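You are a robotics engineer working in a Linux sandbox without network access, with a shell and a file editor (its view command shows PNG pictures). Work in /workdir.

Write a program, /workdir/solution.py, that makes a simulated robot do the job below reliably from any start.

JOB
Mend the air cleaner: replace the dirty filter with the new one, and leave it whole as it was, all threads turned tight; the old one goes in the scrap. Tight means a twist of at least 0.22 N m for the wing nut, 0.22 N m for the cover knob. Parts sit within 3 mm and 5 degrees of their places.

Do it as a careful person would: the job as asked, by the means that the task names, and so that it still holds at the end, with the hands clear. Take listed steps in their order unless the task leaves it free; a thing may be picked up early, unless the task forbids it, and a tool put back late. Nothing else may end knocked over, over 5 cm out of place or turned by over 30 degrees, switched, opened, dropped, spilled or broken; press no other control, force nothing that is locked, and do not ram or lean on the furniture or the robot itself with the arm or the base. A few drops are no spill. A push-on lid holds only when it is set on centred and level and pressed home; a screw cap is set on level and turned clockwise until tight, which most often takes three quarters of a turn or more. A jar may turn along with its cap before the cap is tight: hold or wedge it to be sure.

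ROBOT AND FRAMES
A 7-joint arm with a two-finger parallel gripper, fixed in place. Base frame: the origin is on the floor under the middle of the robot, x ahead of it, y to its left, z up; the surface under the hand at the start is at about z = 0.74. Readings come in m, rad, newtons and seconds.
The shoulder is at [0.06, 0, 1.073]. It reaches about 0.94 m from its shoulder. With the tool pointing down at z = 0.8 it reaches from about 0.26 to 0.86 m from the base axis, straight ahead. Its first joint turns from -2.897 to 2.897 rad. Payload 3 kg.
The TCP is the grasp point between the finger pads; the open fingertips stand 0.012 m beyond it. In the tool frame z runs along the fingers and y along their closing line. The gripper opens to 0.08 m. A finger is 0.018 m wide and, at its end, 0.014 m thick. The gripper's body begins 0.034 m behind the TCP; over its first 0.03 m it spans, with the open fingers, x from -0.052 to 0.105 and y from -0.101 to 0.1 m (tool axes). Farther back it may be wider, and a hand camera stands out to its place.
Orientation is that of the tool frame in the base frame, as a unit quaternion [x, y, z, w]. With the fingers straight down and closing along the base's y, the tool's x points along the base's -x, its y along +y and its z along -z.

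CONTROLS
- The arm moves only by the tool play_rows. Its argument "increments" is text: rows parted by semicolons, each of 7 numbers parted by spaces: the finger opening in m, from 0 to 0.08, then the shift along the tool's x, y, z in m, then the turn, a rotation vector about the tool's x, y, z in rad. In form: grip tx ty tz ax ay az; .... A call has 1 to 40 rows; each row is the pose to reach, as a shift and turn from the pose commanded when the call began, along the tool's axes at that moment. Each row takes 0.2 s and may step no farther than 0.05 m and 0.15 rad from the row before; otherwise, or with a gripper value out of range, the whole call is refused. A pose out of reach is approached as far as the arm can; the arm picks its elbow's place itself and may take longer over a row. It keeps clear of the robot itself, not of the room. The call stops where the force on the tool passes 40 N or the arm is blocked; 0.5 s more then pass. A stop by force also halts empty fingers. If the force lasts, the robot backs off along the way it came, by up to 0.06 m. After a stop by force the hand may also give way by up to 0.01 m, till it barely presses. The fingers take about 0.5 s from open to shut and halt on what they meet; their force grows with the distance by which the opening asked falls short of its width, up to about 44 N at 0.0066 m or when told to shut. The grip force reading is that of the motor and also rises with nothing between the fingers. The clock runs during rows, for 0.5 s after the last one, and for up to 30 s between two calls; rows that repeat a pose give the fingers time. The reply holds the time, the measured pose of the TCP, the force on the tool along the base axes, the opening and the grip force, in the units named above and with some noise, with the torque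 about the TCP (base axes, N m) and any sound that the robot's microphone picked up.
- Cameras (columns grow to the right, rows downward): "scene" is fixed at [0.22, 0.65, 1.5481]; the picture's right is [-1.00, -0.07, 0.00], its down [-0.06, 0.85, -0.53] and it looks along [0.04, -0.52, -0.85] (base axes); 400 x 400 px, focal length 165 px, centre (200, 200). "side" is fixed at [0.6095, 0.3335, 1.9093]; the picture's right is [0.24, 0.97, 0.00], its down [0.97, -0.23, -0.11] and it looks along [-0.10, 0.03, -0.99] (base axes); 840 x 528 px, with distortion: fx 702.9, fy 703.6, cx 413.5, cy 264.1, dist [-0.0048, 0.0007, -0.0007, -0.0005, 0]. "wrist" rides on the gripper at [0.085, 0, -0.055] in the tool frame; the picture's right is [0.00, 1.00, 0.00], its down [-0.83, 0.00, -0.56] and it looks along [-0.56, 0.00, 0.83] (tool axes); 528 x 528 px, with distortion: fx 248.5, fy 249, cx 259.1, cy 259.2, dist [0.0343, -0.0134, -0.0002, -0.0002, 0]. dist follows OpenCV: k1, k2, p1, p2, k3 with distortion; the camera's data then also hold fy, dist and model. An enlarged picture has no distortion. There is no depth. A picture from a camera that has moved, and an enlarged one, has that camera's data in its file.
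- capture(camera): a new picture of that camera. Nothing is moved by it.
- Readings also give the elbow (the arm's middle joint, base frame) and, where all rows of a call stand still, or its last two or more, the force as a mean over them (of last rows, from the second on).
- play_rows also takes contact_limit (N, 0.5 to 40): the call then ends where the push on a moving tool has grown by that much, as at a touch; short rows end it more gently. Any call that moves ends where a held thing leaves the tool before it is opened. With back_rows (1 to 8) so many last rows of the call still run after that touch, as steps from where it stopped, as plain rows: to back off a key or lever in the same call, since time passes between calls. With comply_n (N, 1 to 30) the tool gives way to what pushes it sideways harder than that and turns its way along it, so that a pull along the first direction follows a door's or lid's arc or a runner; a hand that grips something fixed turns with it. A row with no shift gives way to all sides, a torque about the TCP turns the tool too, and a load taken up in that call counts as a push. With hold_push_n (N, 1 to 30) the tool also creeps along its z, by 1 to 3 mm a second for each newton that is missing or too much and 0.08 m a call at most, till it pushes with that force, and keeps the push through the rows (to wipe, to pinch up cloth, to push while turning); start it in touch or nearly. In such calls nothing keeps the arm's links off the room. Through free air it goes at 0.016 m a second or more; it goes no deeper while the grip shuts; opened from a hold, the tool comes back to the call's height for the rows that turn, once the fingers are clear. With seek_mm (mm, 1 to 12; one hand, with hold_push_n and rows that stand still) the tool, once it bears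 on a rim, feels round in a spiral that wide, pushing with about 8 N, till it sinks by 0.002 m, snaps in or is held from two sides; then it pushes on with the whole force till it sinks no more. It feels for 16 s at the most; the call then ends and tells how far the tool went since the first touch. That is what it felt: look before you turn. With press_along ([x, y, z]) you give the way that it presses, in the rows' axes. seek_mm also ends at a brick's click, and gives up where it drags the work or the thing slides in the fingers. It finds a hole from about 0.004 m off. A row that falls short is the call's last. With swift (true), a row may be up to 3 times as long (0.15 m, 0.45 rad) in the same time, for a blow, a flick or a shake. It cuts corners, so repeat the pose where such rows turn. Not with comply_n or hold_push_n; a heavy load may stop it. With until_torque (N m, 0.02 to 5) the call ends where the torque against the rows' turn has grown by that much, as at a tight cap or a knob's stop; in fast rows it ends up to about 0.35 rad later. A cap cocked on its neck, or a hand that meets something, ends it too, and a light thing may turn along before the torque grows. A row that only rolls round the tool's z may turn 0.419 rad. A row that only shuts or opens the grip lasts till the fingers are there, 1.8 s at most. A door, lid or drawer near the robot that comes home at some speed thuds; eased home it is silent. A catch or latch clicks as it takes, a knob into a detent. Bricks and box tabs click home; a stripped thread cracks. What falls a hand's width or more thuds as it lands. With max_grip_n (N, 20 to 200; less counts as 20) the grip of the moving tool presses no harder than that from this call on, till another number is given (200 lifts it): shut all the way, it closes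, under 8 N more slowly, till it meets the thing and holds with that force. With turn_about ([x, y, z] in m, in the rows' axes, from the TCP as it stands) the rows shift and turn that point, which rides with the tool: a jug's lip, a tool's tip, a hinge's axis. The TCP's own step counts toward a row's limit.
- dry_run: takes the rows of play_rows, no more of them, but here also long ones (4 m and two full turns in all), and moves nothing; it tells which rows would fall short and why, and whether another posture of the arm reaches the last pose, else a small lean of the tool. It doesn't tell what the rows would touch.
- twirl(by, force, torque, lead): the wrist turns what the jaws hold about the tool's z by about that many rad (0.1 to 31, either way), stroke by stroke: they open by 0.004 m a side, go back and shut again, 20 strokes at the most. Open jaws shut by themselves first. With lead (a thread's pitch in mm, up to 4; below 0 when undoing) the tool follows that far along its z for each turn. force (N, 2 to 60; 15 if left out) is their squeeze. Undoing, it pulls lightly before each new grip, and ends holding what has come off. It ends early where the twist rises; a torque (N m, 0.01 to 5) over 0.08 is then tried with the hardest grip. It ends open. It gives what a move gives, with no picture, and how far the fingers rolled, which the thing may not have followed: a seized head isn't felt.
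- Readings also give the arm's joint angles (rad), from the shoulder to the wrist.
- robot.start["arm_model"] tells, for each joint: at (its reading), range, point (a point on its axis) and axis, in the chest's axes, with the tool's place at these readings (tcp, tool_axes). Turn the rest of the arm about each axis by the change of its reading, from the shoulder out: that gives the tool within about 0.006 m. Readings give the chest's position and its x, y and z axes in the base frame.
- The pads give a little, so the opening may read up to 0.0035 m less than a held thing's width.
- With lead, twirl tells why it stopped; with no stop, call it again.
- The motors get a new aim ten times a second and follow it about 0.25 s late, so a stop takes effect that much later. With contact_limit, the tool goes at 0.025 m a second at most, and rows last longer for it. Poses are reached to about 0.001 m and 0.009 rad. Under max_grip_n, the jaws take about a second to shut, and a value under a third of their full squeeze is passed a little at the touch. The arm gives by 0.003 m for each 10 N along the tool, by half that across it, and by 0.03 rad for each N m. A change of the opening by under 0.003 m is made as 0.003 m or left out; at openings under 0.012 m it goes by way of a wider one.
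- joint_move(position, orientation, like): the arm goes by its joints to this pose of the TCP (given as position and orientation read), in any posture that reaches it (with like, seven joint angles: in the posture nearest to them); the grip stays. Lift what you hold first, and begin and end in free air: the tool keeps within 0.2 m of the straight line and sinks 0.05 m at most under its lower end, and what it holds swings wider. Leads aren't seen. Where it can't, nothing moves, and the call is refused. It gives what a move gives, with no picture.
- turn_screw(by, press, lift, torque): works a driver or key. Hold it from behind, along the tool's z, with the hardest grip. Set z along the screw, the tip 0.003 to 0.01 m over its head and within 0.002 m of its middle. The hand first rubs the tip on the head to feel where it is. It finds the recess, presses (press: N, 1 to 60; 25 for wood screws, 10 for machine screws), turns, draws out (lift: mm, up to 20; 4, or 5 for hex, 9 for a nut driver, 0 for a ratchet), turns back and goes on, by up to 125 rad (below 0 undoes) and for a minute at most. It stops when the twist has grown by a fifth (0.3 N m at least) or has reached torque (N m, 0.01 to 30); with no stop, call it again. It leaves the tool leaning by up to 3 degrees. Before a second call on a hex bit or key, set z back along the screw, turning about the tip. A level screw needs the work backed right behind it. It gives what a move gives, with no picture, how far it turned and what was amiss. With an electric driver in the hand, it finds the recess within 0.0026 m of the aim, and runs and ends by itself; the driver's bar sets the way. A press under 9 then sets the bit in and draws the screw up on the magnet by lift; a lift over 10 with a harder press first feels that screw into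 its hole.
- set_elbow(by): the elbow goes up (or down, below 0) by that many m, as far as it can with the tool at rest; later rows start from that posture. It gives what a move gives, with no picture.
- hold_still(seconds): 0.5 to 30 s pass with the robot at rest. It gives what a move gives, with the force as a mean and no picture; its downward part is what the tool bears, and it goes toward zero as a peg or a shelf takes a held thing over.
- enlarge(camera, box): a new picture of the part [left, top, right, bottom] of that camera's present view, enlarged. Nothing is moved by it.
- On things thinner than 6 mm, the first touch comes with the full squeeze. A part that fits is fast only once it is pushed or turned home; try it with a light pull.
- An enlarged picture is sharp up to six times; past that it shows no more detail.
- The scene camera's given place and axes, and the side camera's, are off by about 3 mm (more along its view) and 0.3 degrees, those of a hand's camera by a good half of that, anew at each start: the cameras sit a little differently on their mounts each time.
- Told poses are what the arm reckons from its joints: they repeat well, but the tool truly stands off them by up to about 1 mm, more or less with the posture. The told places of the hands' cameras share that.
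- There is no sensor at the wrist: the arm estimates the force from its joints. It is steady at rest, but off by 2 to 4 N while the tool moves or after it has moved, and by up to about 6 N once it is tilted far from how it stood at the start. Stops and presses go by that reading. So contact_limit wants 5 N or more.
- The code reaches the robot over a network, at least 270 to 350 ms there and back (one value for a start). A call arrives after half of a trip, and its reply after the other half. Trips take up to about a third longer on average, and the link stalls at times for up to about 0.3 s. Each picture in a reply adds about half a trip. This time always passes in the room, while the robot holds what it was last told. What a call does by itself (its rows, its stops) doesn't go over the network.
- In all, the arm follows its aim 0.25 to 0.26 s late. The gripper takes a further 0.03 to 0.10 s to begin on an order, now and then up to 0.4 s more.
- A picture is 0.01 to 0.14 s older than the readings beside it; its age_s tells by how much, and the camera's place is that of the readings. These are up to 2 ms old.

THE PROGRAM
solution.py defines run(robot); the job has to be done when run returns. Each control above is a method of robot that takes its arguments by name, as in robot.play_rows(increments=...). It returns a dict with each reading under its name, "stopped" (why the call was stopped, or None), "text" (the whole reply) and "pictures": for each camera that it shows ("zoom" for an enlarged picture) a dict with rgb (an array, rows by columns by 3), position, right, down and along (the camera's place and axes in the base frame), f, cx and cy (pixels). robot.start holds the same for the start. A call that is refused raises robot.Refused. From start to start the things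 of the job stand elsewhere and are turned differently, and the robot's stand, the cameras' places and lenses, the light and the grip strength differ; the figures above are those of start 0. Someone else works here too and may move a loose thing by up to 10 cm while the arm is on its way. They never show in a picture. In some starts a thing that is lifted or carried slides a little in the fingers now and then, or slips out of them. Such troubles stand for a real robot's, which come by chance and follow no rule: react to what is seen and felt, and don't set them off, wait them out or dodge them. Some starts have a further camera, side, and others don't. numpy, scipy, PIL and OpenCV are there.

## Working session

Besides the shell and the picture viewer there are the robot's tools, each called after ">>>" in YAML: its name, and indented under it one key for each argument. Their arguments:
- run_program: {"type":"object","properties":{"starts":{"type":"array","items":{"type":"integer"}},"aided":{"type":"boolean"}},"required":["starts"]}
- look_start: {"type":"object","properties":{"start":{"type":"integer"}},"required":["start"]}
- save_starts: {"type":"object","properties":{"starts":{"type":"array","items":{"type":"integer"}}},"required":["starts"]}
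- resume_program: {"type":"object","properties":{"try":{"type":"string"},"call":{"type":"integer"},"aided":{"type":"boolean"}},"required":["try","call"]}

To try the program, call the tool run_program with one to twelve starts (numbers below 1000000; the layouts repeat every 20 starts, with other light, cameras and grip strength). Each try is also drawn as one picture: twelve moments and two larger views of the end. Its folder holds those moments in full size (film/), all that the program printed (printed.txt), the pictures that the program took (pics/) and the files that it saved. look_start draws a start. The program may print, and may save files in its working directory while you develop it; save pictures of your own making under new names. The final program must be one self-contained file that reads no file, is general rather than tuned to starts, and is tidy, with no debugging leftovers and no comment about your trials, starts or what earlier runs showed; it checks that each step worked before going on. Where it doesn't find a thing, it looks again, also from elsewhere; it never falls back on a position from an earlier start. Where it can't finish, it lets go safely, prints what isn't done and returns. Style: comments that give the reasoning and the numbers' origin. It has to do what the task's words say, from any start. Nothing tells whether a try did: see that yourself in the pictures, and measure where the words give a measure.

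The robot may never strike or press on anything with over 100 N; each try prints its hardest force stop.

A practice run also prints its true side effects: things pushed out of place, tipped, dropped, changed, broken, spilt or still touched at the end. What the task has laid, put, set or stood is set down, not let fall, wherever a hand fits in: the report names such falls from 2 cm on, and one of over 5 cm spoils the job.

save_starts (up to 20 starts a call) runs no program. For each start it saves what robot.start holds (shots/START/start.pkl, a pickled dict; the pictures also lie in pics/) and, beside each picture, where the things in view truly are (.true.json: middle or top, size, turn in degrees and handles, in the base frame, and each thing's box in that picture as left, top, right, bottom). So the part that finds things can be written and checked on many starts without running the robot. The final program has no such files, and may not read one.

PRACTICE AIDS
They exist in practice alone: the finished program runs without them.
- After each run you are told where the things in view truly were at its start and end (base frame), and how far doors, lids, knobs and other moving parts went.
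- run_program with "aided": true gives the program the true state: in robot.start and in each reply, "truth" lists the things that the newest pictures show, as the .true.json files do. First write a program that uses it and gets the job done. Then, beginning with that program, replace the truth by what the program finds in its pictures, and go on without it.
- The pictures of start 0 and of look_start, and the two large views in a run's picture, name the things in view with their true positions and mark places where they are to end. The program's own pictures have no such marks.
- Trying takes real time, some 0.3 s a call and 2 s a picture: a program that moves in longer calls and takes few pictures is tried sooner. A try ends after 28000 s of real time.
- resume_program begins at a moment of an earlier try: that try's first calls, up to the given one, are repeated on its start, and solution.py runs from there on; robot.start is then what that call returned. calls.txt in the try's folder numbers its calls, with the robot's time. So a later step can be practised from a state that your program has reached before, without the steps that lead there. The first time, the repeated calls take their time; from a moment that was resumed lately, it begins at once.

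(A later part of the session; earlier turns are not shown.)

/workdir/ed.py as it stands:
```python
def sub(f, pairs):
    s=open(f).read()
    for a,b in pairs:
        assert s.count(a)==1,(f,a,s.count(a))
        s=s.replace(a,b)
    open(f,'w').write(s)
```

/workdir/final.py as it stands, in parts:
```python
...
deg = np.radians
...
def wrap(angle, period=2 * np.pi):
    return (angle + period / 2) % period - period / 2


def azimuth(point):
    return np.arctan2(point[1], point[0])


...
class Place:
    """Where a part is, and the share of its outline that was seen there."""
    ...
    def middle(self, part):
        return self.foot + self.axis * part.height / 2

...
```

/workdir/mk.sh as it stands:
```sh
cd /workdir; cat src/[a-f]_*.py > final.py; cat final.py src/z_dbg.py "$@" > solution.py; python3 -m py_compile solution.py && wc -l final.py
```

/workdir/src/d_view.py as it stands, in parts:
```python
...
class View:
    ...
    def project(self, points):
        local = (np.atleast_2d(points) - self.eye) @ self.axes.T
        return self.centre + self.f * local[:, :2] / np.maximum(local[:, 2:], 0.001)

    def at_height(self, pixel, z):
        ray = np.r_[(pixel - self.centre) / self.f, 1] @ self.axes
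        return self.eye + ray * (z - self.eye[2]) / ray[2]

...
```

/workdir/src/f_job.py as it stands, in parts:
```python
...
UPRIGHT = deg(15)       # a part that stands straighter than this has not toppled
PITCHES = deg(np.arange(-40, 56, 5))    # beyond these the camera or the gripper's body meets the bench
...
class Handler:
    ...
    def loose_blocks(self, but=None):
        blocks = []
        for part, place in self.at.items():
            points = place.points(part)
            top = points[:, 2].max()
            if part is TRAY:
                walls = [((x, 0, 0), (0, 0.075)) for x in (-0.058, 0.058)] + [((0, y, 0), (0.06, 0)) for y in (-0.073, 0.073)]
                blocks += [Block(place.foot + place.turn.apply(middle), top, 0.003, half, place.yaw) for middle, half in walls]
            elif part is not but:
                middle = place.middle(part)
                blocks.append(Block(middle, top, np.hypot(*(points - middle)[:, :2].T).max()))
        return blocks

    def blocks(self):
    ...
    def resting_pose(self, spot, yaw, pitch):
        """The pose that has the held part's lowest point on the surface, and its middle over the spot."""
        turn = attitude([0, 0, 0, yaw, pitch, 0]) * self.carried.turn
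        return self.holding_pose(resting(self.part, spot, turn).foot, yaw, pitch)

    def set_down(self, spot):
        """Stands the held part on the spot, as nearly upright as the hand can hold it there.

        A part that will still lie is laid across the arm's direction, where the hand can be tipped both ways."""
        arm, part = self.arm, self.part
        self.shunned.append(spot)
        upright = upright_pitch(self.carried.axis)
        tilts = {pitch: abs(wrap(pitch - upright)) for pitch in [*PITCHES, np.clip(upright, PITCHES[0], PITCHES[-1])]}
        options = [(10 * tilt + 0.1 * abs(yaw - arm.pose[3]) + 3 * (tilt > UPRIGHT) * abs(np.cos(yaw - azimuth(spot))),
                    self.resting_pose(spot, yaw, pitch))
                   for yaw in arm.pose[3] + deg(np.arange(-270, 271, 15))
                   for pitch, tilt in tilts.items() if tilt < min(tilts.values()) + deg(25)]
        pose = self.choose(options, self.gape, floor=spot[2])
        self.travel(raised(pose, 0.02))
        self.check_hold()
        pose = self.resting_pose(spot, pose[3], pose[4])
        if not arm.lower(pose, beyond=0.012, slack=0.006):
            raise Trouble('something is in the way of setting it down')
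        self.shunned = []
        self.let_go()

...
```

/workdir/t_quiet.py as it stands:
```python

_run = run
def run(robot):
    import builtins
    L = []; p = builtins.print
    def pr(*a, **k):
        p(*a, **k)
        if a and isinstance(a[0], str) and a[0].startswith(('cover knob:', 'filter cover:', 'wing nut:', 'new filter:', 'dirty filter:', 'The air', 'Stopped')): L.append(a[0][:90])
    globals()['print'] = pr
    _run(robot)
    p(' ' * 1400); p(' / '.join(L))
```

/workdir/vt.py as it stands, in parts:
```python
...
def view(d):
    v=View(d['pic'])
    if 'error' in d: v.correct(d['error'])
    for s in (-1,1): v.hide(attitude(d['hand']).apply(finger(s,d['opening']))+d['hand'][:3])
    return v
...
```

```bash
cd /workdir && sed -n 400,740p src/f_job.py; cat src/z_dbg.py
```

```text
    def confirm_cleaner(self):
        """Looks from the first lookout. That depends on the heading, which shows best from there: so twice."""
        for _ in range(2):
            pose = self.lookout(*LOOKOUTS[0])
            if self.way_to(pose) is None:
                return False
            self.travel(pose, OPEN)
            knob = self.eyes.look(KNOB, Place(self.on_stud(KNOB.seat), Rot.identity()), reach=0.025)
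            if knob is None or abs(knob.foot[2] - KNOB.seat) > 0.01:
                return False
            self.stud = knob.foot
            self.heading += wrap(shroud_bearing(self.eyes.view(), self.stud)[0] - self.heading)
        self.at = {part: Place(self.on_stud(part.seat), Rot.identity()) for part in (OLD, NUT, COVER, KNOB)}
        self.at[TRAY] = Place(self.point(0, TRAY_LEFT, BENCH), Rot.from_euler('z', self.heading))
        return True

    def measure_stud(self):
        """The stud is needed to half a millimetre, so the camera is calibrated on the knob from four sides."""
        sights = []
        for turn, height in ((170, 0.045), (170, 0.015), (90, 0.08), (0, 0.015), (0, 0.045), (-80, 0.045)):
            pose = self.knob_pose(height, turn)
            if sights:
                self.arm.go(pose)
            else:
                self.travel(pose, OPEN)
            view = self.eyes.close_view(KNOB, self.at[KNOB].middle(KNOB), 0.008)
            place = self.eyes.fit(view, KNOB, standing(KNOB, self.on_stud(KNOB.seat)), [0.01] * 3 + [0.005, 0.005, 0.1], 0.012)
            if place.score > SEEN:
                sights.append((view.axes, view.eye, place.foot))
        if len(sights) < 4:
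            raise Trouble('it cannot be seen well enough')
        self.stud = self.eyes.calibrate(sights)
        for part in (OLD, NUT, COVER, KNOB):
            self.at[part].foot = self.on_stud(part.seat)

    # Threads

    def is_fast(self):
        """A light pull tells whether the thread holds the gripped part."""
        start = self.arm.pose
        fast = self.arm.feel(raised(start, 0.005))
        if fast:
            self.arm.move(start)
        return fast

    def is_tight(self, nudge, opening, least):
        """Nudges the screw on till the twist has been over the least twice; the pads creep back in between.

        The arm's reading of the twist has an offset that stays while it turns one way; it shows with the jaws open."""
        arm = self.arm
        grip = arm.grip
        arm.move(grip=opening)
        offset = arm.reading['ft_torque'][2]
        arm.move(grip=grip)
        count = 0
        for _ in range(8):
            nudge()
            count += arm.reading['ft_torque'][2] - offset > least
            if count == 2:
                return True
        return False

    def rise_of(self, part):
        return np.clip(self.at[part].foot[2] - part.seat, 0, part.thread)

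    def come_free(self, part, yaw):
        """Notes that the gripped screw has come off its thread."""
        self.screwed.remove(part)
        foot = self.arm.measured()[:3] - UP * part.grip.height
        self.at[part] = Place(foot, Rot.from_euler('z', yaw))
        self.take_hold(part)

    # The knob (1 mm a turn) is gripped and turned. The wrist swings from -80 to 160 degrees.

    def knob_pose(self, rise, turn):
        return hand_pose(self.on_stud(KNOB.seat + KNOB.grip.height + rise), azimuth(self.stud) + deg(turn))

    def reach_knob(self, turn):
        self.hover(KNOB, self.knob_pose(0, turn))
        rise = self.rise_of(KNOB)
        self.close_in(self.knob_pose(rise, turn))
        return rise

    def unscrew_knob(self):
        arm = self.arm
        rise = self.reach_knob(-80)
        for _ in range(20):     # twice what the thread needs
            if not arm.shut_on(KNOB.grip.width):
                raise Trouble('the fingers did not get it')
            self.part = KNOB
            arm.roll(deg(240), 0.0)
            if not self.is_fast():
                return self.come_free(KNOB, 0.0)
            arm.held = None
            arm.roll(self.knob_pose(0, -80)[3] - arm.pose[3], 0.046)
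            rise = min(rise + 0.001 * 240 / 360, KNOB.thread)
            arm.go(self.knob_pose(rise, -80))
        raise Trouble('it does not come off')

    def tighten_knob(self):
        """The pads slip on the knob at 0.45 N m or more, so it cannot be overdone; 0.35 leaves a margin both ways."""
        arm = self.arm
        rise = self.reach_knob(160)
        for _ in range(18):
            rise -= 0.001 * 200 / 360
            arm.go(self.knob_pose(max(rise, 0), 160))
            stopped = arm.roll(deg(-200), 0.0, until_torque=0.5, max_grip_n=200)
            if (stopped or rise < -0.0015) and self.is_tight(lambda: arm.roll(deg(-7), 0.0), 0.046, 0.35):
                return
            arm.roll(self.knob_pose(0, 160)[3] - arm.pose[3], 0.046)
        raise Trouble('it does not get tight')

    # The nut (1.25 mm a turn) would snap out of a grip on its wing tips. It is pushed round
    # instead, with the fingers 0.028 m apart: then they bear on the wings' sides, and the wings
    # lead the hand by 41 degrees. The hand leans away from the shroud as it turns.

    def nut_pose(self, rise, turn):
        lean = deg(8) * np.clip(1.41 * np.sin(deg(turn)), -1, 1)
        return hand_pose(self.on_stud(NUT.seat + 0.014 + rise), self.heading + deg(turn), lean=lean, depth=0.006)

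    def nut_turn(self):
        return np.degrees(self.arm.pose[3] - self.heading)

    def nut_swing(self, rise, turn, **options):
        now = self.nut_turn()
        turns = np.linspace(now, turn, 2 + int(abs(turn - now) / (16 if options.get('swift') else 8)))
        return self.arm.move(self.arm.pose, *[self.nut_pose(rise, angle) for angle in turns[1:]], **options)

    def nut_stroke(self, rise, way, **options):
        """Swings back with open fingers, closes in 21 degrees behind the wings and pushes them about half a turn."""
        end = 150 if way > 0 else -50
        start = self.wings - way * 62
        start += 180 * np.round((end - way * 180 - start) / 180 + way * 0.35)
        if self.nut_swing(rise, start, grip=NUT.grip.gape, swift=True):
            raise Trouble('the hand is blocked')
        stopped = self.nut_swing(rise, end, grip=0.028, **options)
        self.note_wings(way, start + way * 62)
        return stopped

    def note_wings(self, way, before):
        self.wings = before + way * max(0, way * (self.nut_turn() - before) + 41)

    def reach_nut(self):
        place = self.hover(NUT, self.nut_pose(0.005, 0))
        self.wings = np.degrees(place.yaw - self.heading)
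        rise = self.rise_of(NUT)
        self.close_in(self.nut_pose(rise, 0))
        return rise

    def unscrew_nut(self):
        arm = self.arm
        rise = self.reach_nut()
        for _ in range(24):     # twice what the thread needs
            rise += 0.00125 / 2
            height = min(rise, NUT.thread)
            if self.nut_stroke(height, 1):
                raise Trouble('it is stuck')
            if rise > NUT.thread + 0.0007:
                self.nut_swing(height, wrap(self.wings, 180), grip=NUT.grip.gape)
                yaw = arm.pose[3]
                arm.go(hand_pose(self.on_stud(NUT.seat + NUT.grip.height + height), yaw))
                self.part = NUT
                if arm.shut_on(NUT.grip.width, 25) and not self.is_fast():
                    return self.come_free(NUT, yaw)
                arm.release(NUT.grip.gape)
        raise Trouble('it does not come off')

    def tighten_nut(self):
        """The twist grows by 0.02 N m a degree once the nut is down; twice the twist asked for leaves a margin."""
        rise = self.reach_nut()
        for _ in range(20):
            rise = max(rise - 0.00125 / 2, 0)
            if self.nut_stroke(rise, -1, until_torque=0.5):
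                before = self.nut_turn() - 41 + wrap(self.wings - self.nut_turn() + 41, 180)
                if self.is_tight(lambda: self.nut_swing(rise, self.nut_turn() - 7), NUT.grip.gape, 0.45):
                    return
                self.note_wings(-1, before)
        raise Trouble('it does not get tight')

    # Putting on

    def thread_on(self, yaw):
        """Lowers the held part over the stud, down to its seat or to the start of its thread."""
        arm, part = self.arm, self.part
        line = self.filter_line if part is NEW and self.filter_line is not None else self.stud[:2]
        over, home = np.r_[line, STUD_TOP + 0.008], np.r_[line, part.seat + part.thread]
        self.travel(self.holding_pose(over, yaw))
        if not self.check_hold() or not self.is_held_straight():
            raise Trouble('it has shifted in the fingers')
        arm.go(self.holding_pose(over - 0.004 * UP, yaw))
        goal = self.holding_pose(home, yaw)
        for _ in range(3):
            if arm.lower(goal, beyond=0.004):
                return
            # It bears on the stud's tip or a shoulder: feel round for the hole.
            arm.move(arm.pose, arm.pose, arm.pose, hold_push_n=8, seek_mm=4,
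                     press_along=[float(value) for value in attitude(arm.pose).inv().apply(-UP)])
            arm.pose = arm.measured()
            goal[:2] = arm.pose[:2]
        raise Trouble('it does not go down the stud')

    def start_thread(self, swing):
        """Turns the held screw about its own axis till a pull shows that the thread has caught."""
        arm = self.arm
        for _ in range(3):
            arm.move(raised(arm.pose, -0.001))
            foot, pitch = to_base(arm.pose, self.carried.foot), arm.pose[4]
            poses = [self.holding_pose(foot, arm.pose[3] - turn, pitch) for turn in np.linspace(0, swing, 1 + int(swing / 0.13))]
            arm.move(*poses)
            if self.is_fast():
                self.screwed.add(self.part)
                return
            arm.move(*poses[::-1])
        raise Trouble('its thread does not catch')

    # The steps

    def is_in_tray(self, part):
        tray = self.at[TRAY]
        inside = tray.turn.inv().apply(self.at[part].middle(part) - tray.foot)
        return np.all(np.abs(inside[:2]) < (0.055, 0.07))

    def is_put_away(self, part):
        """Does the part lie on the tray's floor if it is the dirty filter, and else on the bench?"""
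        place = self.at[part]
        return place.points(part)[:, 2].min() < TRAY_FLOOR + 0.008 and self.is_in_tray(part) == (part is OLD)

    def take_off(self, part):
        """Takes a part off the cleaner, and sets it on the bench or, if it is the dirty filter, in the tray."""
        if part is OLD:
            self.find(TRAY)
        if self.is_put_away(part):
            return
        if part in self.screwed:
            self.unscrew_knob() if part is KNOB else self.unscrew_nut()
        else:
            seated = self.is_seated(part)
            self.pick(part)
            if part is OLD and seated and self.filter_line is None:
                # The arm's errors differ with its posture, so the new filter goes where the old one was held.
                self.filter_line = to_base(self.arm.measured(), self.carried.foot)[:2]
        if part is OLD:
            self.set_down(np.r_[self.at[TRAY].foot[:2], TRAY_FLOOR])
        else:
            self.park()
        if not self.is_put_away(part):
            raise Trouble('it did not stay where it was set')

    def is_seated(self, part):
        """A filter or cover that rides on the dish's rim or the stud is over 0.006 m too high."""
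        place, slack = self.at[part], 0.0025 if part.thread else 0.004
        return apart(place.foot, self.stud) < 0.003 and abs(place.foot[2] - part.seat) < slack and place.tilt < deg(4)

    def put_on(self, part):
        """Puts a part on the cleaner, and turns it tight if it has a thread."""
        if not self.is_on_stud(part):
            self.find(part)
        if part not in self.screwed and (part.thread or not self.is_seated(part)):
            self.fetch(part)
            yaw, swing = {KNOB: (azimuth(self.stud) + deg(160), deg(240)), NUT: (self.heading + deg(45), deg(80))}.get(
                part, (self.work_yaw(part), 0))
            self.thread_on(yaw)
            if part.thread:
                self.start_thread(swing)
            self.let_go()
        if part in self.screwed:
            self.tighten_knob() if part is KNOB else self.tighten_nut()
            self.arm.release(self.gape)
            self.arm.go(raised(self.arm.pose, HOVER))
            self.at[part] = self.eyes.look(part, Place(self.on_stud(part.seat), Rot.identity())) or self.at[part]
            if not self.is_seated(part):
                self.take_off(part)
        if not self.is_seated(part):
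            raise Trouble('it does not sit on its seat')

    def check_scrap(self, part):
        self.find(part)
        self.take_off(part)

    def free_hand(self):
        """Sets down what the hand holds, unless it is on its thread, and opens the fingers."""
        if self.arm.held and self.part not in self.screwed:
            if self.way_to(self.lookout(*LOOKOUTS[0])) is None:
                self.unwind()
            self.check_hold()
            self.park()
        else:
            self.arm.release(self.gape)

    def persist(self, step, part):
        """Tries a step till it works. After a trouble, the hand is freed and the part is looked for anew."""
        for attempt in range(TRIES):
            try:
                if attempt:
                    self.free_hand()
                    self.find(part)
                    if not self.is_on_stud(part):
                        self.screwed.discard(part)
                return step(part)
            except Trouble as trouble:
                print('%s: %s' % (part.name, trouble))
        raise GiveUp('the %s gave trouble again and again' % part.name)

    def withdraw(self):
        """Lets go and rises. A part that cannot be carried off is lowered till it rests on something."""
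        arm = self.arm
        with suppress(Trouble):
            self.free_hand()
        with suppress(Trouble):
            if arm.held:
                arm.feel(raised(arm.pose, BENCH - arm.pose[2]))
                arm.release(self.gape)
        with suppress(Trouble):
            arm.go(raised(arm.pose, max(0, ENGINE_TOP + 0.08 - arm.pose[2])))

    def mend(self):
        steps = [('take off the %s', self.take_off, part) for part in (KNOB, COVER, NUT)]
        steps += [('scrap the %s', self.take_off, OLD)]
        steps += [('put on the %s', self.put_on, part) for part in (NEW, NUT, COVER, KNOB)]
        steps += [('see that the %s is in the scrap', self.check_scrap, OLD)]
        try:
            self.find_cleaner()
            self.persist(self.find, NEW)
            self.persist(lambda part: self.measure_stud(), KNOB)
            while steps:
                self.persist(*steps[0][1:])
                steps.pop(0)
            print('The air cleaner is mended.')
        except (GiveUp, Trouble) as reason:
            print('Stopped, as %s. Still to do: %s.' % (reason, ', '.join(text % part.name for text, _, part in steps)))
        self.withdraw()


def run(robot):
    Mender(robot).mend()

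import pickle, os
np.set_printoptions(suppress=True, linewidth=200)
_N = [0]; _LAST = {}
def _wrap(cls, name, after=None, before=None):
    f = getattr(cls, name)
    def g(self, *a, **k):
        if before: before(self, *a, **k)
        r = f(self, *a, **k)
        if after: after(self, r, *a, **k)
        return r
    setattr(cls, name, g)
_play = Arm.play
def _p(self, inc, goal, **opt):
    try: return _play(self, inc, goal, **opt)
    finally:
        o = self.reading; opt.pop('press_along', None)
        print('  %7.1f' % o['time_s'], np.round(goal[:3], 4), np.round(np.degrees(goal[3:]), 1), opt or '', '->', o['position'], 'F', o['force'], 'Tz', o['ft_torque'][2], 'g', o['opening'], o['grip_force'], 'q', np.round(np.degrees(o['joint angles'])[[2, 4, 5, 6]]).astype(int), (o['stopped'] or '')[:110], o.get('sound', '') or '')
        if 'seek_mm' in opt: print('SEEK', o['text'].replace('\n', ' | ')[-260:])
Arm.play = _p
def _v(self, view, point=None, size=None):
    o = _LAST['reply']; _N[0] += 1
    pic = o['pictures']['wrist' if point is None else 'zoom']
    _LAST['lag'] = np.round((to_tool(self.arm.measured(), np.array(pic['position'])) - to_tool(self.first_pose, self.first_view.eye)) * 1000, 1)
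    _LAST.update(n=_N[0], d=dict(tag='x', pic=o['pictures']['wrist' if point is None else 'zoom'], truth=o.get('truth'), hand=self.arm.measured(), opening=self.arm.reading['opening'], error=self.error))
    if point is None: pickle.dump(_LAST['d'], open('d%03d_wide.pkl' % _N[0], 'wb'))
_wrap(Eyes, 'view', _v)
def _f(self, place, view, part, places, spread, reach):
    d = _LAST['d']; d.update(part=part.name, foot=place.foot, quat=place.turn.as_quat(), score=place.score)
    pickle.dump(d, open('d%03d_%s.pkl' % (_LAST['n'], part.name.replace(' ', '-')), 'wb'))
    t = [t for t in d['truth'] or [] if t['name'] == part.name.replace('new ', '')]
    err = ''
    if t and 'foot_top_z' in t[0]:
        t = t[0]; m = place.middle(part)
        err = 'ERR %s truetilt %s yaw %.0f' % (np.round((m - np.r_[t['centre'][:2], np.mean(t['foot_top_z'])]) * 1000, 1), t.get('tilt'), np.degrees(wrap(place.yaw - deg(t['yaw'] + 90), np.pi)) if part in (NUT, TRAY) else 0)
    print('FIT', _LAST['n'], part.name, len(places), 'score %.2f' % place.score, np.round(place.foot, 4), 'tilt %.1f' % np.degrees(place.tilt), err)
_wrap(Eyes, 'fit', _f)
_wrap(Eyes, 'calibrate', lambda s, r, *a: print('CAL', np.round(r, 4), np.round(s.error * 1000, 1)))
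_wrap(Eyes, 'look_in_hand', lambda s, r, *a: r and print('INHAND', np.round(r.foot * 1000, 1), np.round(np.degrees([np.arctan2(r.axis[0], -r.axis[2]), r.axis[1]]), 1)))
_wrap(Arm, 'can_follow', lambda s, r, way: r or print('NOREACH', np.round(way[-1][:3], 3), np.round(np.degrees(way[-1][3:]))))
_wrap(Handler, 'choose', lambda s, r, o, opening, but=None, floor=0: print('CHOSE', np.round(r[:3], 3), np.round(np.degrees(r[3:] - [s.heading, 0, 0])), 'room %.3f' % clearance(to_base(r, hand_points(opening)), s.fixed_blocks() + s.loose_blocks(but))))
_wrap(Mender, 'confirm_cleaner', lambda s, r: print('CLEANER', r, np.round(s.stud, 4), 'heading %.1f' % np.degrees(s.heading)))
_wrap(Arm, 'unwind', lambda s, r, p: print('UNWOUND', s.reading['time_s'], np.round(s.pose - p, 3), s.reading['joint angles']))
for _n in ('take_off', 'put_on', 'find', 'make_room'):
    _wrap(Mender, _n, before=lambda s, part, _n=_n: print('STEP', _n, part.name, s.arm.reading['time_s']))
_it = Mender.is_tight
def _t(self, nudge, opening, least):
    L = []
    def n():
        if not L: L.append(self.arm.reading['ft_torque'][2])
        nudge(); L.append(self.arm.reading['ft_torque'][2])
    r = _it(self, n, opening, least); print('TWIST', r, L); return r
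Mender.is_tight = _t

def _hook(self, robot, arm):
    for name in ('capture', 'enlarge'):
        def g(f=getattr(robot, name), **k):
            _LAST['reply'] = f(**k); return _LAST['reply']
        setattr(robot, name, g)
_wrap(Eyes, '__init__', before=_hook)

def _hook2(self, robot):
    def g(f=robot.dry_run, **k):
        try: r = f(**k)
        except robot.Refused as e: print('DRYREF', e); raise
        if not r['text'].startswith('every'): print('DRY', r['text'][:150].replace('\n', '|'))
        return r
    robot.dry_run = g
_wrap(Arm, '__init__', before=_hook2)
```

```bash
cd /workdir && ls runs | tail -5; ls runs/033* | head; cat sm.py; cat tr.sh; cat dv.py; cat t_drop.py
```

```text
033_start13
033_start16
033_start2
033_start5
033_start8
runs/033_start0:
calls.txt
d001_cover-knob.pkl
d002_wide.pkl
d003_cover-knob.pkl
d004_wide.pkl
d005_wide.pkl
d006_new-filter.pkl
d007_cover-knob.pkl
d008_cover-knob.pkl
import sys,re
# summary of a log: python3 sm.py file from to
L=[l.rstrip() for l in open(sys.argv[1]) if l.strip()]
a,b=(float(x) for x in sys.argv[2:4]); full=len(sys.argv)>4; t=0; last=None; out=[]
for l in L:
    m=re.match(r'\s+(\d+\.\d) \[',l)
    if m: t=float(m[1])
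    if not a<=t<=b: continue
    l=l.replace('the force on the tool changed by as much as was asked; the commanded pose now lies on the r','CONTACT').replace('stopped in ','').replace("'",'').replace('contact_limit','cl').replace('max_grip_n','mg')
    l=re.sub(r' +',' ',l)
    if m and not full and not re.search(r'row \d|mg|cl:',l): continue
    if m: l=re.sub(r' F \[.*?\] Tz \S+','',l)
    if l.startswith('FIT') and not full:
        if float(re.search(r'score (\S+)',l)[1])<.5: continue
    if l.startswith(('NOREACH','STEP find')) : continue
    if l.startswith('DRY'):
        l='DRY '+l[l.find('('):][:80]
        if last=='DRY' and not full: continue
    last=l[:3]; print(l[:170])
for d in runs/$1_*; do echo == $d; awk '/^ +[0-9]+\.[0-9] \[/{t=$1} /^(DROPPED|cover knob:|filter cover:|wing nut:|new filter:|dirty filter:|TESTMOVE|STEP make_room|Stopped)/{print t, $0}' $d/printed.txt | cut -c1-110 | awk '{k=$0; sub(/^[^ ]* /,"",k); if(k==p){n++}else{if(n)print "   (+" n ")"; n=0; print}; p=k} END{if(n)print "   (+" n ")"}' | head -${2:-30}; done
from vt import *
ncol,size=int(sys.argv[1]),int(sys.argv[2]); ims=[]
for f in sys.argv[3:]:
    d=pickle.load(open(f,'rb')); v=view(d); name=f.split('_start')[1][:-4][:16]
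    if 'foot' in d: ims.append(draw(v,PARTS[d['part']],Place(d['foot'],Rot.from_quat(d['quat'])),'%s %.2f'%(name,d['score'])))
    else: im=v.rgb[:,:,::-1].copy(); cv2.putText(im,name,(3,20),0,.7,(255,255,255),2); ims.append(im)
sheet(ims,ncol,size)

import traceback
PLAN = [(NEW, 3), (KNOB, 0), (COVER, 3), (NUT, 2)]; TRIES = 4
def run(robot):
    m = Mender(robot); arm = m.arm
    rng = np.random.default_rng(int(abs(sum(robot.start['position'])) * 1e6) + SEED)
    R = []
    if ROWTEST:
        p = arm.pose
        rows = split(p, [p + [0, 0, 0, deg(150), 0, 0]], .04) + [p + [0, 0, 0, deg(150), -.145 * k, 0] for k in (1, 2)]
        try: arm.play(arm.text(rows), rows[-1]); R.append('rowtest ok')
        except Trouble as e: R.append(str(e))
        arm.unwind()
    m.find_cleaner(); m.find(NEW); m.measure_stud()
    for part, n in PLAN:
        try:
            if part is not NEW: m.persist(m.take_off, part)
            if n: m.find(part); m.persist(m.fetch, part)
            for k in range(n):
                pitch = deg(rng.uniform(35, 75) if part.pitch == 0 else rng.uniform(-50, -30))
                pose = hand_pose(m.point(rng.uniform(-.16, -.12), rng.uniform(-.03, .05), 0.74 + rng.uniform(.07, .13)), m.heading + deg(rng.uniform(60, 100)), pitch)
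                try: m.travel(pose)
                except Trouble as e: print('TESTMOVE', e)
                arm.release(OPEN); robot.hold_still(seconds=3); t0 = arm.reading['time_s']
                m.persist(m.find, part); tilt = np.degrees(m.at[part].tilt)
                print('DROPPED', part.name, 'tilt %.0f' % tilt, np.round(m.at[part].middle(part), 3))
                R.append('%s %.0f FAIL' % (part.name[-5:], tilt))
                m.persist(m.fetch, part)
                R[-1] = R[-1][:-4] + 'ok %.0fs' % (arm.reading['time_s'] - t0)
            if n: m.set_down(m.point(*{NEW: (-.06, .25), COVER: (-.17, -.24), NUT: (-.2, 0)}[part], BENCH))
            else: m.persist(m.fetch, part); m.set_down(m.point(-.17, .25, BENCH))
        except Exception as e:
            print('EXC', traceback.format_exc()[-300:]); R.append('%s EXC %s' % (part.name, e)); m.withdraw()
    print(' ' * 1400); print('; '.join(R))
SEED = 5; ROWTEST = False
```

```bash
cd /workdir && python3 sm.py runs/033_start8/printed.txt 440 535 | cut -c1-170 | head -70; grep -n "^FIT" runs/033_start8/printed.txt | awk '$2>60 && $2<130' | cut -c1-140 | grep cover | head -40
```

```text
FIT 62 filter cover 7 score 0.84 [0.1238 0.4966 0.7783] tilt 25.0 ERR [ 0.3 -0.7 -0.2] truetilt 25 yaw 0
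INHAND [53.6 -1.7 27.1] [-64.9 1.4]
 444.7 [0.1465 0.4909 0.8015] [-16.3 -40. 0. ] {cl: 5} -> [0.1473, 0.4909, 0.813] g 0.0518 37.2 q [-52 -9 39 119] row 8: CONTACTo
filter cover: the hand did not arrive (out of reach)
UNWOUND 455.1 [ 0. -0. -0. -0.002 0.006 -0.002] [1.126, -0.311, 0.101, 2.381, 0.04, 1.075, 0.428]
FIT 64 filter cover 1 score 0.80 [0.1301 0.4918 0.7385] tilt 0.2 ERR [ 0.1 -0.3 -1.5] truetilt 0 yaw 0
CHOSE [0.13 0.492 0.797] [0. 0. 0.] room 0.067
FIT 65 filter cover 1 score 0.85 [0.1307 0.4913 0.7396] tilt 0.2 ERR [ 0.6 -0.8 -0.4] truetilt 0 yaw 0
 468.1 [0.1306 0.4912 0.7986] [44.5 0. 0. ] {cl: 5} -> [0.1311, 0.4918, 0.7985] g 0.0739 0.2 q [ 10 -11 21 45]
 469.4 [0.1306 0.4912 0.7986] [44.5 0. 0. ] {mg: 200} -> [0.1313, 0.4914, 0.7988] g 0.0515 36.9 q [ 10 -11 21 45]
FIT 66 filter cover 7 score 0.88 [0.1314 0.4906 0.7402] tilt 0.3 ERR [ 0.2 -0.4 0.2] truetilt 0 yaw 0
INHAND [ 0.5 -0.6 58.5] [0. 0.3]
UNWOUND 485.3 [-0. 0. 0. -0.004 0. -0. ] [1.107, -0.312, 0.122, 2.382, 0.042, 1.07, 0.428]
FIT 69 filter cover 48 score 0.92 [0.0503 0.547 0.7925] tilt 119.6 ERR [-1. 0.1 -1.9] truetilt 120 yaw 0
DROPPED filter cover tilt 120 [0.07 0.526 0.776]
CHOSE [0.086 0.51 0.772] [ 90. -40. 8.] room 0.050
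filter cover: it is not where it was
UNWOUND 505.9 [-0. -0. -0. 0.002 0.001 0.002] [1.105, -0.312, 0.122, 2.382, 0.042, 1.072, 0.422]
FIT 72 filter cover 1 score 0.82 [0.0502 0.5472 0.7917] tilt 119.0 ERR [-1. 0.2 -2.4] truetilt 120 yaw 0
CHOSE [0.086 0.51 0.772] [ 90. -40. 8.] room 0.050
filter cover: it is not where it was
UNWOUND 526.1 [-0. 0. -0. 0. -0.004 0.002] [1.114, -0.314, 0.117, 2.384, 0.038, 1.066, 0.428]
FIT 75 filter cover 1 score 0.84 [0.0504 0.5469 0.792 ] tilt 119.2 ERR [-0.8 -0.1 -2.1] truetilt 120 yaw 0
CHOSE [0.086 0.509 0.772] [ 90. -40. 8.] room 0.050
274:FIT 61 filter cover 7 score 0.83 [0.2595 0.5486 0.7951] tilt 119.8 ERR [-0.1 -0.   0.2] truetilt 120 yaw 0
278:FIT 62 filter cover 7 score 0.84 [0.1238 0.4966 0.7783] tilt 25.0 ERR [ 0.3 -0.7 -0.2] truetilt 25 yaw 0
290:FIT 64 filter cover 1 score 0.80 [0.1301 0.4918 0.7385] tilt 0.2 ERR [ 0.1 -0.3 -1.5] truetilt 0 yaw 0
293:FIT 65 filter cover 1 score 0.85 [0.1307 0.4913 0.7396] tilt 0.2 ERR [ 0.6 -0.8 -0.4] truetilt 0 yaw 0
297:FIT 66 filter cover 7 score 0.88 [0.1314 0.4906 0.7402] tilt 0.3 ERR [ 0.2 -0.4  0.2] truetilt 0 yaw 0
306:FIT 68 filter cover 1 score 0.23 [0.3577 0.5695 0.7809] tilt 3.6 ERR [287.5  45.4  35.8] truetilt 120 yaw 0
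307:FIT 69 filter cover 2 score 0.20 [0.0673 0.5319 0.7396] tilt 4.5 ERR [-1.7  4.3 -5.5] truetilt 120 yaw 0
308:FIT 69 filter cover 48 score 0.92 [0.0503 0.547  0.7925] tilt 119.6 ERR [-1.   0.1 -1.9] truetilt 120 yaw 0
312:FIT 70 filter cover 1 score 0.20 [0.0306 0.5707 0.7951] tilt 122.3 ERR [-21.1  24.6  -0.6] truetilt 120 yaw 0
320:FIT 72 filter cover 1 score 0.82 [0.0502 0.5472 0.7917] tilt 119.0 ERR [-1.   0.2 -2.4] truetilt 120 yaw 0
323:FIT 73 filter cover 1 score 0.19 [0.0319 0.5698 0.7944] tilt 121.8 ERR [-20.   23.3  -1. ] truetilt 120 yaw 0
331:FIT 75 filter cover 1 score 0.84 [0.0504 0.5469 0.792 ] tilt 119.2 ERR [-0.8 -0.1 -2.1] truetilt 120 yaw 0
334:FIT 76 filter cover 1 score 0.18 [0.0307 0.5697 0.7946] tilt 122.1 ERR [-21.1  23.4  -1. ] truetilt 120 yaw 0
342:FIT 78 filter cover 1 score 0.82 [0.0503 0.5469 0.7918] tilt 119.1 ERR [-1.  -0.2 -2.3] truetilt 120 yaw 0
345:FIT 79 filter cover 1 score 0.20 [0.0294 0.5693 0.7942] tilt 122.1 ERR [-21.9  23.5  -1.3] truetilt 120 yaw 0
```

```bash
cd /workdir && python3 dv.py 3 400 runs/033_start8/d069_*.pkl runs/033_start8/d070_*.pkl runs/033_start8/d073_*.pkl; sed -n 309,314p runs/033_start8/printed.txt | cut -c1-220
```

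```text
DROPPED filter cover tilt 120 [0.07  0.526 0.776]
CHOSE [0.086 0.51  0.772] [ 90. -40.   8.] room 0.050
    497.0 [0.1014 0.485  0.8064] [135.  -40.    7.9]  -> [0.1015, 0.4843, 0.8064] F [-2.5, -0.7, 1.7] Tz 0.06 g 0.0736 0.1 q [   8  115   25 -161]  
FIT 70 filter cover 1 score 0.20 [0.0306 0.5707 0.7951] tilt 122.3 ERR [-21.1  24.6  -0.6] truetilt 120 yaw 0
filter cover: it is not where it was
    498.7 [0.1015 0.4847 0.8064] [135.1 -40.    7.9]  -> [0.1014, 0.484, 0.8065] F [-2.6, -0.3, 1.8] Tz 0.08 g 0.0736 0.1 q [   8  115   25 -161]  
```

View /workdir/v.png

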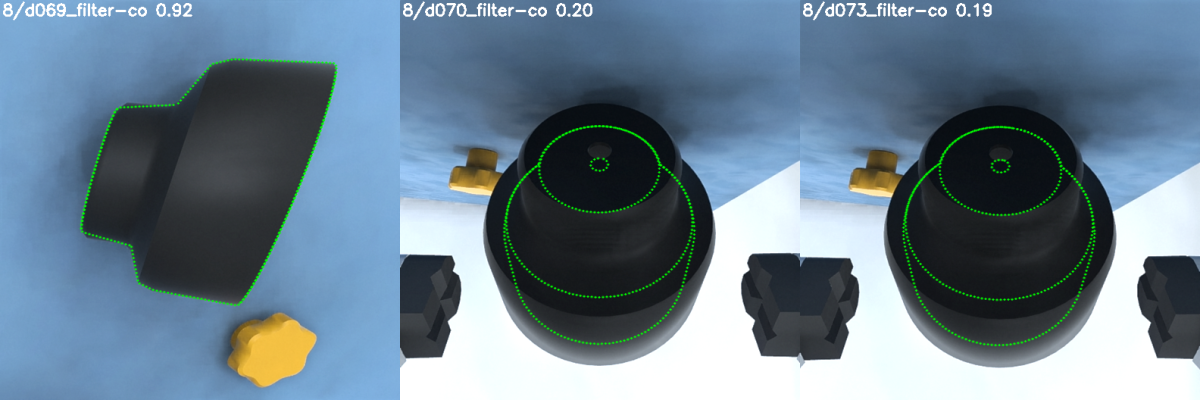

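```bash
cd /workdir && sed -n 276,289p runs/033_start8/printed.txt | cut -c1-260; echo; python3 sm.py runs/033_start0/printed.txt 680 960 | cut -c1-150 | head -80
```

```text
CHOSE [0.146 0.491 0.813] [-61. -40.   0.] room 0.049
    441.7 [0.1465 0.4908 0.8333] [-16.3 -40.    0. ]  -> [0.1466, 0.4914, 0.8338] F [-0.3, 2.9, -3.8] Tz -0.14 g 0.0518 37.1 q [-54 -10  41 119]  
FIT 62 filter cover 7 score 0.84 [0.1238 0.4966 0.7783] tilt 25.0 ERR [ 0.3 -0.7 -0.2] truetilt 25 yaw 0
INHAND [53.6 -1.7 27.1] [-64.9   1.4]
    444.7 [0.1465 0.4909 0.8015] [-16.3 -40.    0. ] {'contact_limit': 5} -> [0.1473, 0.4909, 0.813] F [-1.3, 2.9, 0.4] Tz -0.21 g 0.0518 37.2 q [-52  -9  39 119] stopped in row 8: the force on the tool changed by as much as was asked; the commanded pose now l
    446.0 [0.1465 0.4909 0.813 ] [-16.3 -40.   -0.1]  -> [0.1468, 0.4914, 0.8129] F [-2.0, 2.1, -0.7] Tz -0.1 g 0.0739 0.0 q [-52  -9  39 119]  
    447.3 [0.1187 0.499  0.8475] [-16.3 -40.   -0.1]  -> [0.1324, 0.4952, 0.8308] F [-1.8, 3.5, -3.6] Tz -0.21 g 0.0739 0.1 q [-54  -8  42 119]  
filter cover: the hand did not arrive (out of reach)
    448.3 [0.1324 0.4952 0.8308] [-16.3 -40.    0.2]  -> [0.1323, 0.4953, 0.8308] F [-1.8, 3.5, -3.6] Tz -0.2 g 0.0739 0.1 q [-54  -8  42 119]  
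STEP find filter cover 448.3
    449.4 [0.1139 0.5007 0.8538] [-16.3 -40.    0.2]  -> [0.1323, 0.4953, 0.8308] F [-1.8, 3.5, -3.6] Tz -0.2 g 0.0739 0.0 q [-54  -8  42 119]  
    451.2 [0.1139 0.5007 1.08  ] [-16.3 -40.    0.2]  -> [0.1332, 0.4971, 0.9906] F [-1.7, 2.5, -4.3] Tz -0.1 g 0.0739 0.0 q [-73 -23  62 119]  
UNWOUND 455.1 [ 0.    -0.    -0.    -0.002  0.006 -0.002] [1.126, -0.311, 0.101, 2.381, 0.04, 1.075, 0.428]
    458.2 [0.207  0.4215 1.02  ] [44.5  0.   0. ]  -> [0.2071, 0.4214, 1.0204] F [-1.9, 1.4, 0.7] Tz 0.1 g 0.0797 0.1 q [ 7  2 52 25]  

FIT 87 filter cover 2 score 0.74 [0.4138 0.2574 0.8032] tilt 176.0 ERR [-0.2 -0.8 -2.8] truetilt 180 yaw 0
DROPPED filter cover tilt 176 [0.412 0.256 0.77 ]
CHOSE [0.436 0.293 0.797] [-27. -40. 5.] room 0.037
FIT 88 filter cover 1 score 0.80 [0.4113 0.2558 0.8054] tilt 179.4 ERR [-0.9 -0.9 -0.6] truetilt 180 yaw 0
 693.1 [0.4335 0.2915 0.8016] [-32.2 -40. -0.4] {cl: 5} -> [0.4332, 0.2921, 0.8017] g 0.0216 0.1 q [120 -4 11 100]
 694.5 [0.4335 0.2915 0.8016] [-32.2 -40. -0.4] {mg: 200} -> [0.4332, 0.292, 0.8018] g 0.0036 43.1 q [120 -4 11 100]
FIT 89 filter cover 7 score 0.80 [0.4137 0.2554 0.8055] tilt 179.6 ERR [-0.3 -0.9 -1. ] truetilt 180 yaw 0
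INHAND [ -4.6 -41. -0.9] [140.1 -0.6]
CHOSE [0.356 0.273 0.787] [120. 55. 0.] room 0.040
FIT 90 filter cover 7 score 0.80 [0.3905 0.2956 0.8032] tilt 84.8 ERR [ 0.1 -0.3 -1.2] truetilt 85 yaw 0
INHAND [ -4.5 -41.2 -0.4] [139.8 -0.3]
 706.0 [0.356 0.2736 0.7748] [117.8 55. 0. ] {cl: 5} -> [0.3559, 0.2732, 0.7852] g 0.0036 43.7 q [141 -27 53 -33] row 8: CONTACTo
UNWOUND 717.5 [-0. 0. 0. 0.001 0.002 0.004] [0.44, -0.632, 0.176, 2.635, 0.112, 1.136, 0.572]
FIT 95 filter cover 2 score 0.76 [0.4418 0.2249 0.8035] tilt 176.4 ERR [ 0.8 -0.6 -2.5] truetilt 180 yaw 0
UNWOUND 727.4 [-0. -0. 0. -0.001 0.002 -0.002] [0.435, -0.634, 0.18, 2.637, 0.119, 1.134, 0.565]
CHOSE [0.472 0.253 0.797] [-42. -40. 4.] room 0.047
FIT 96 filter cover 1 score 0.91 [0.4389 0.2238 0.8051] tilt 180.0 ERR [-0.1 -1.1 -0.9] truetilt 180 yaw 0
 738.4 [0.4696 0.2525 0.8011] [-47. -40. 0.] {cl: 5} -> [0.4699, 0.2526, 0.8009] g 0.0223 0.1 q [119 27 23 83]
 739.7 [0.4696 0.2525 0.8011] [-47. -40. 0.] {mg: 200} -> [0.4698, 0.2525, 0.8009] g 0.0032 43.9 q [119 27 23 83]
FIT 97 filter cover 7 score 0.80 [0.441 0.2225 0.8055] tilt 179.6 ERR [-0.9 -0.8 -0.5] truetilt 180 yaw 0
INHAND [ -4.1 -41.1 -1.4] [140.3 0.1]
CHOSE [0.357 0.273 0.786] [120. 55. 0.] room 0.039
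FIT 98 filter cover 7 score 0.79 [0.3906 0.2956 0.8031] tilt 85.3 ERR [-0.2 -0.6 -1.2] truetilt 85 yaw 0
INHAND [ -3.8 -41.1 -1.3] [140.3 0.5]
 751.3 [0.3566 0.2734 0.7737] [118. 55. -0.] {cl: 5} -> [0.3565, 0.2729, 0.7846] g 0.0029 44.1 q [140 -27 53 -33] row 8: CONTACTo
UNWOUND 762.7 [-0. -0. 0. 0.001 0.002 -0.004] [0.442, -0.634, 0.173, 2.637, 0.117, 1.133, 0.569]
FIT 103 filter cover 2 score 0.74 [0.4314 0.2138 0.8032] tilt 176.3 ERR [ 0.4 -0.9 -2.8] truetilt 180 yaw 0
UNWOUND 772.5 [-0. 0. -0. 0.001 -0.004 -0. ] [0.435, -0.635, 0.182, 2.641, 0.117, 1.129, 0.567]
CHOSE [0.462 0.242 0.797] [-42. -40. 4.] room 0.046
FIT 104 filter cover 1 score 0.92 [0.4286 0.2128 0.8049] tilt 180.0 ERR [-0.4 -1.2 -1.1] truetilt 180 yaw 0
 783.1 [0.4593 0.2414 0.8009] [-47. -40. 0.] {cl: 5} -> [0.4592, 0.2406, 0.8011] g 0.0223 0.0 q [120 6 19 98]
 784.5 [0.4593 0.2414 0.8009] [-47. -40. 0.] {mg: 200} -> [0.4587, 0.2411, 0.8012] g 0.0036 44.4 q [120 6 19 98]
FIT 105 filter cover 7 score 0.83 [0.4306 0.2106 0.8055] tilt 179.6 ERR [-0.4 -0.6 -0.5] truetilt 180 yaw 0
INHAND [ -4.8 -41.2 -1.1] [140.4 -0.1]
CHOSE [0.356 0.273 0.787] [120. 55. 0.] room 0.040
FIT 106 filter cover 7 score 0.80 [0.3898 0.295 0.8027] tilt 85.4 ERR [ 0.2 -1. -1.1] truetilt 85 yaw 0
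INHAND [ -4.8 -41.3 -0.9] [140.3 0.1]
 796.0 [0.3563 0.2731 0.7748] [118. 55. 0.] {cl: 5} -> [0.3557, 0.2721, 0.7856] g 0.0036 44.1 q [140 -27 53 -34] row 7: CONTACTo
UNWOUND 807.4 [-0. 0. -0. -0.001 -0. 0.002] [0.438, -0.632, 0.178, 2.637, 0.113, 1.134, 0.572]
FIT 111 filter cover 2 score 0.75 [0.4339 0.2138 0.8031] tilt 176.2 ERR [ 0.8 -0.9 -2.9] truetilt 180 yaw 0
UNWOUND 817.3 [ 0. -0. -0. -0.001 -0. 0.004] [0.433, -0.632, 0.183, 2.635, 0.117, 1.134, 0.569]
CHOSE [0.464 0.242 0.797] [-42. -40. 4.] room 0.044
FIT 112 filter cover 1 score 0.80 [0.4307 0.2123 0.8053] tilt 179.4 ERR [-0.4 -1.4 -0.7] truetilt 180 yaw 0
 827.9 [0.4614 0.241 0.8014] [-47.1 -40. -0.2] {cl: 5} -> [0.4616, 0.2418, 0.8016] g 0.0216 0.0 q [120 6 19 98]
 829.2 [0.4614 0.241 0.8014] [-47.1 -40. -0.2] {mg: 200} -> [0.4615, 0.2421, 0.8019] g 0.0034 43.9 q [120 6 19 98]
CHOSE [0.355 0.272 0.784] [120. 55. 0.] room 0.038
FIT 114 filter cover 7 score 0.78 [0.3888 0.2955 0.8024] tilt 85.4 ERR [-0.9 -0.6 -0.9] truetilt 85 yaw 0
INHAND [ -3. -41.2 -1.4] [140.3 0.1]
 840.7 [0.356 0.2737 0.7729] [117.9 55. 0. ] {cl: 5} -> [0.3558, 0.2732, 0.784] g 0.0032 44.4 q [140 -26 52 -34] row 7: CONTACTo
UNWOUND 852.3 [-0. 0. -0.001 0.003 -0.004 0.002] [0.442, -0.634, 0.176, 2.639, 0.112, 1.129, 0.571]
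FIT 119 filter cover 2 score 0.75 [0.4375 0.2138 0.8032] tilt 176.4 ERR [ 0.5 -0.8 -2.8] truetilt 180 yaw 0
UNWOUND 862.0 [-0. 0. 0.001 -0.005 -0.004 0.004] [0.435, -0.635, 0.183, 2.637, 0.115, 1.133, 0.574]
CHOSE [0.468 0.242 0.797] [-42. -40. 4.] room 0.042
FIT 120 filter cover 1 score 0.81 [0.4344 0.2126 0.8055] tilt 179.5 ERR [-0.8 -1.1 -0.5] truetilt 180 yaw 0
 872.7 [0.4651 0.2413 0.8015] [-47.1 -40. -0.1] {cl: 5} -> [0.4643, 0.2419, 0.8021] g 0.0223 0.1 q [121 2 19 100]
 874.0 [0.4651 0.2413 0.8015] [-47.1 -40. -0.1] {mg: 200} -> [0.4651, 0.2418, 0.8016] g 0.0027 44.2 q [121 2 19 100]
CHOSE [0.356 0.272 0.784] [120. 55. 0.] room 0.038
FIT 122 filter cover 7 score 0.80 [0.3896 0.295 0.8013] tilt 85.5 ERR [-0.3 -1.3 -0.6] truetilt 85 yaw 0
INHAND [ -3.6 -41. -0.6] [139.9 0.6]
 885.4 [0.3564 0.2742 0.7739] [117.9 55. 0. ] {cl: 5} -> [0.3553, 0.2731, 0.7852] g 0.0027 43.6 q [140 -26 52 -34] row 7: CONTACTo
UNWOUND 896.8 [ 0. 0. -0. 0.001 -0.002 -0.004] [0.44, -0.635, 0.175, 2.641, 0.117, 1.127, 0.567]
FIT 127 filter cover 2 score 0.75 [0.4355 0.215 0.8032] tilt 176.3 ERR [ 0.5 -0.7 -2.8] truetilt 180 yaw 0
UNWOUND 907.0 [ 0. -0. 0. 0.003 0.006 0.002] [0.433, -0.63, 0.182, 2.634, 0.119, 1.138, 0.564]
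CHOSE [0.466 0.243 0.797] [-42. -40. 4.] room 0.044
FIT 128 filter cover 1 score 0.79 [0.4324 0.2138 0.8052] tilt 179.7 ERR [-0.7 -1. -0.8] truetilt 180 yaw 0
 917.5 [0.4631 0.2425 0.8012] [-47.1 -40. -0. ] {cl: 5} -> [0.4634, 0.2435, 0.8014] g 0.0214 0.0 q [120 7 19 98]
 918.8 [0.4631 0.2425 0.8012] [-47.1 -40. -0. ] {mg: 200} -> [0.4633, 0.2427, 0.8018] g 0.0029 43.9 q [120 6 19 98]
FIT 129 filter cover 7 score 0.81 [0.4352 0.2126 0.8055] tilt 179.6 ERR [-0.7 -0.6 -0.5] truetilt 180 yaw 0
INHAND [ -3.9 -41. -0.7] [140. 0.2]
CHOSE [0.356 0.274 0.786] [120. 55. 0.] room 0.040
FIT 130 filter cover 7 score 0.80 [0.3915 0.2958 0.8028] tilt 85.0 ERR [-0.7 -0.5 -1.3] truetilt 85 yaw 0
INHAND [ -3.7 -41.2 -0.1] [139.8 0.9]
 930.5 [0.3562 0.2744 0.7743] [117.9 55. 0. ] {cl: 5} -> [0.357, 0.2742, 0.7848] g 0.0029 43.7 q [142 -28 53 -32] row 7: CONTACTo
UNWOUND 941.9 [ 0. 0. 0. 0.003 0. -0.002] [0.442, -0.632, 0.175, 2.637, 0.115, 1.133, 0.567]
FIT 135 filter cover 48 score 0.70 [0.3708 0.2521 0.7909] tilt 117.2 ERR [ 0.6 -0.3 -1.2] truetilt 119 yaw 0
UNWOUND 951.8 [-0. 0. -0. -0.005 -0. 0.002] [0.433, -0.634, 0.182, 2.637, 0.119, 1.133, 0.572]
filter cover: it cannot be taken straight
UNWOUND 956.8 [ 0. -0. 0. -0.003 0.002 0.002] [0.429, -0.632, 0.183, 2.634, 0.119, 1.134, 0.569]
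```

```bash
cd /workdir && mkdir -p old/src_033 && cp src/* old/src_033/ && python3 - <<'EOF'
from ed import sub
sub('src/d_view.py', [("""            middle = place.middle(part)
            moved = view.at_height(view.project(middle)[0] + shift, middle[2]) - middle
            trials.append((votes.max(), Place(place.foot + moved, place.turn)))
""", """            ray = place.middle(part) - view.eye
            moved = shift / view.f * (ray @ view.axes[2]) @ view.axes[:2]
            if ray[2] < -0.4 * np.linalg.norm(ray):     # seen from well above, it can keep its height
                moved -= (ray + moved) * moved[2] / (ray + moved)[2]
            trials.append((votes.max(), Place(place.foot + moved, place.turn)))
""")])
sub('src/f_job.py', [("""        tilts = {pitch: abs(wrap(pitch - upright)) for pitch in [*PITCHES, np.clip(upright, PITCHES[0], PITCHES[-1])]}
        options = [(10 * tilt + 0.1 * abs(yaw - arm.pose[3]) + 3 * (tilt > UPRIGHT) * abs(np.cos(yaw - azimuth(spot))),
                    self.resting_pose(spot, yaw, pitch))
                   for yaw in arm.pose[3] + deg(np.arange(-270, 271, 15))
                   for pitch, tilt in tilts.items() if tilt < min(tilts.values()) + deg(25)]
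""", """        best = np.clip(upright, PITCHES[0], PITCHES[-1])
        if abs(upright - best) > deg(60):   # it would topple, and might roll right over: lay it as it comes to rest
            best = np.clip(upright - np.copysign(deg(part.tilts[-1]), upright), PITCHES[0], PITCHES[-1])
        options = [(10 * abs(pitch - best) + 0.1 * abs(yaw - arm.pose[3])
                    + 3 * (abs(pitch - upright) > UPRIGHT) * abs(np.cos(yaw - azimuth(spot))),
                    self.resting_pose(spot, yaw, pitch))
                   for yaw in arm.pose[3] + deg(np.arange(-270, 271, 15)) for pitch in [best, *PITCHES[::2]]]
""")])
EOF
sh mk.sh t_quiet.py; cat vt.py | head -40; cat t_ident.py
```

```text
1491 final.py
import glob,pickle,numpy as np,cv2,sys,json,time
exec(''.join(open('/workdir/src/'+f).read() for f in ('a_head.py','b_parts.py','c_arm.py','d_view.py')))
from dm import sheet
np.set_printoptions(suppress=True,linewidth=200)
PARTS={p.name:p for p in (KNOB,COVER,NUT,OLD,NEW,TRAY)}; PARTS['filter']=NEW
def item(f):
    d=pickle.load(open(f,'rb')); kind,name=d['tag'].split(' ',1); part=PARTS[name]
    t=[t for t in d['truth'] if t['name']==name]
    if not t: return None
    t=t[0]; d.update(kind=kind,part=part,t=t,file=f)
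    z=np.mean(t['foot_top_z'])-part.height/2
    if kind=='bench' and part is not OLD: z=.74
    if kind=='seated': z=part.seat
    d['place']=Place(np.r_[t['centre'][:2],z],Rot.from_euler('z',deg(t['yaw']+90))); return d
def view(d):
    v=View(d['pic'])
    if 'error' in d: v.correct(d['error'])
    for s in (-1,1): v.hide(attitude(d['hand']).apply(finger(s,d['opening']))+d['hand'][:3])
    return v
def draw(v,part,place,txt='',gain=1.2):
    im=np.clip(v.rgb[:,:,::-1]*gain,0,255).astype(np.uint8).copy()
    for u in v.outline(part,place)[1]: cv2.circle(im,(int(u[0]*16),int(u[1]*16)),14,(0,255,0),-1,cv2.LINE_AA,4)
    cv2.putText(im,txt,(3,20),0,.7,(255,255,255),2); return im
from vt import *
import os
exec(open('/workdir/src/e_eyes.py').read())
class E(Eyes):
    def __init__(s): pass
    def close_view(s,*a): return s.v
e=E(); ims=[]
_fit=Eyes.fit
for f in sys.argv[3:]:
    d=pickle.load(open(f,'rb')); v=e.v=view(d); part=PARTS[d.get('part') or d['tag'].split(' ',1)[1]]
    point=np.array(eval(os.environ["P"])) if "P" in os.environ else v.at_height(np.array(v.rgb.shape[1::-1])/2,.8); L=[]
    def fit(s,*a):
        p=_fit(s,*a); L.append(p); return p
    Eyes.fit=fit
    t=time.time(); e.identify(part,point); p=best_of(L)
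    print(f,'%.1fs'%(time.time()-t),[round(float(x.score),2) for x in L],np.round(p.middle(part),4),'tilt %.0f'%np.degrees(p.tilt),[(t['centre'],t.get('tilt')) for t in d['truth'] or [] if t['name']==part.name])
    ims.append(draw(v,part,p,'%s %.2f'%(f[-26:-14],p.score)))
sheet(ims,int(sys.argv[1]),int(sys.argv[2]))
```

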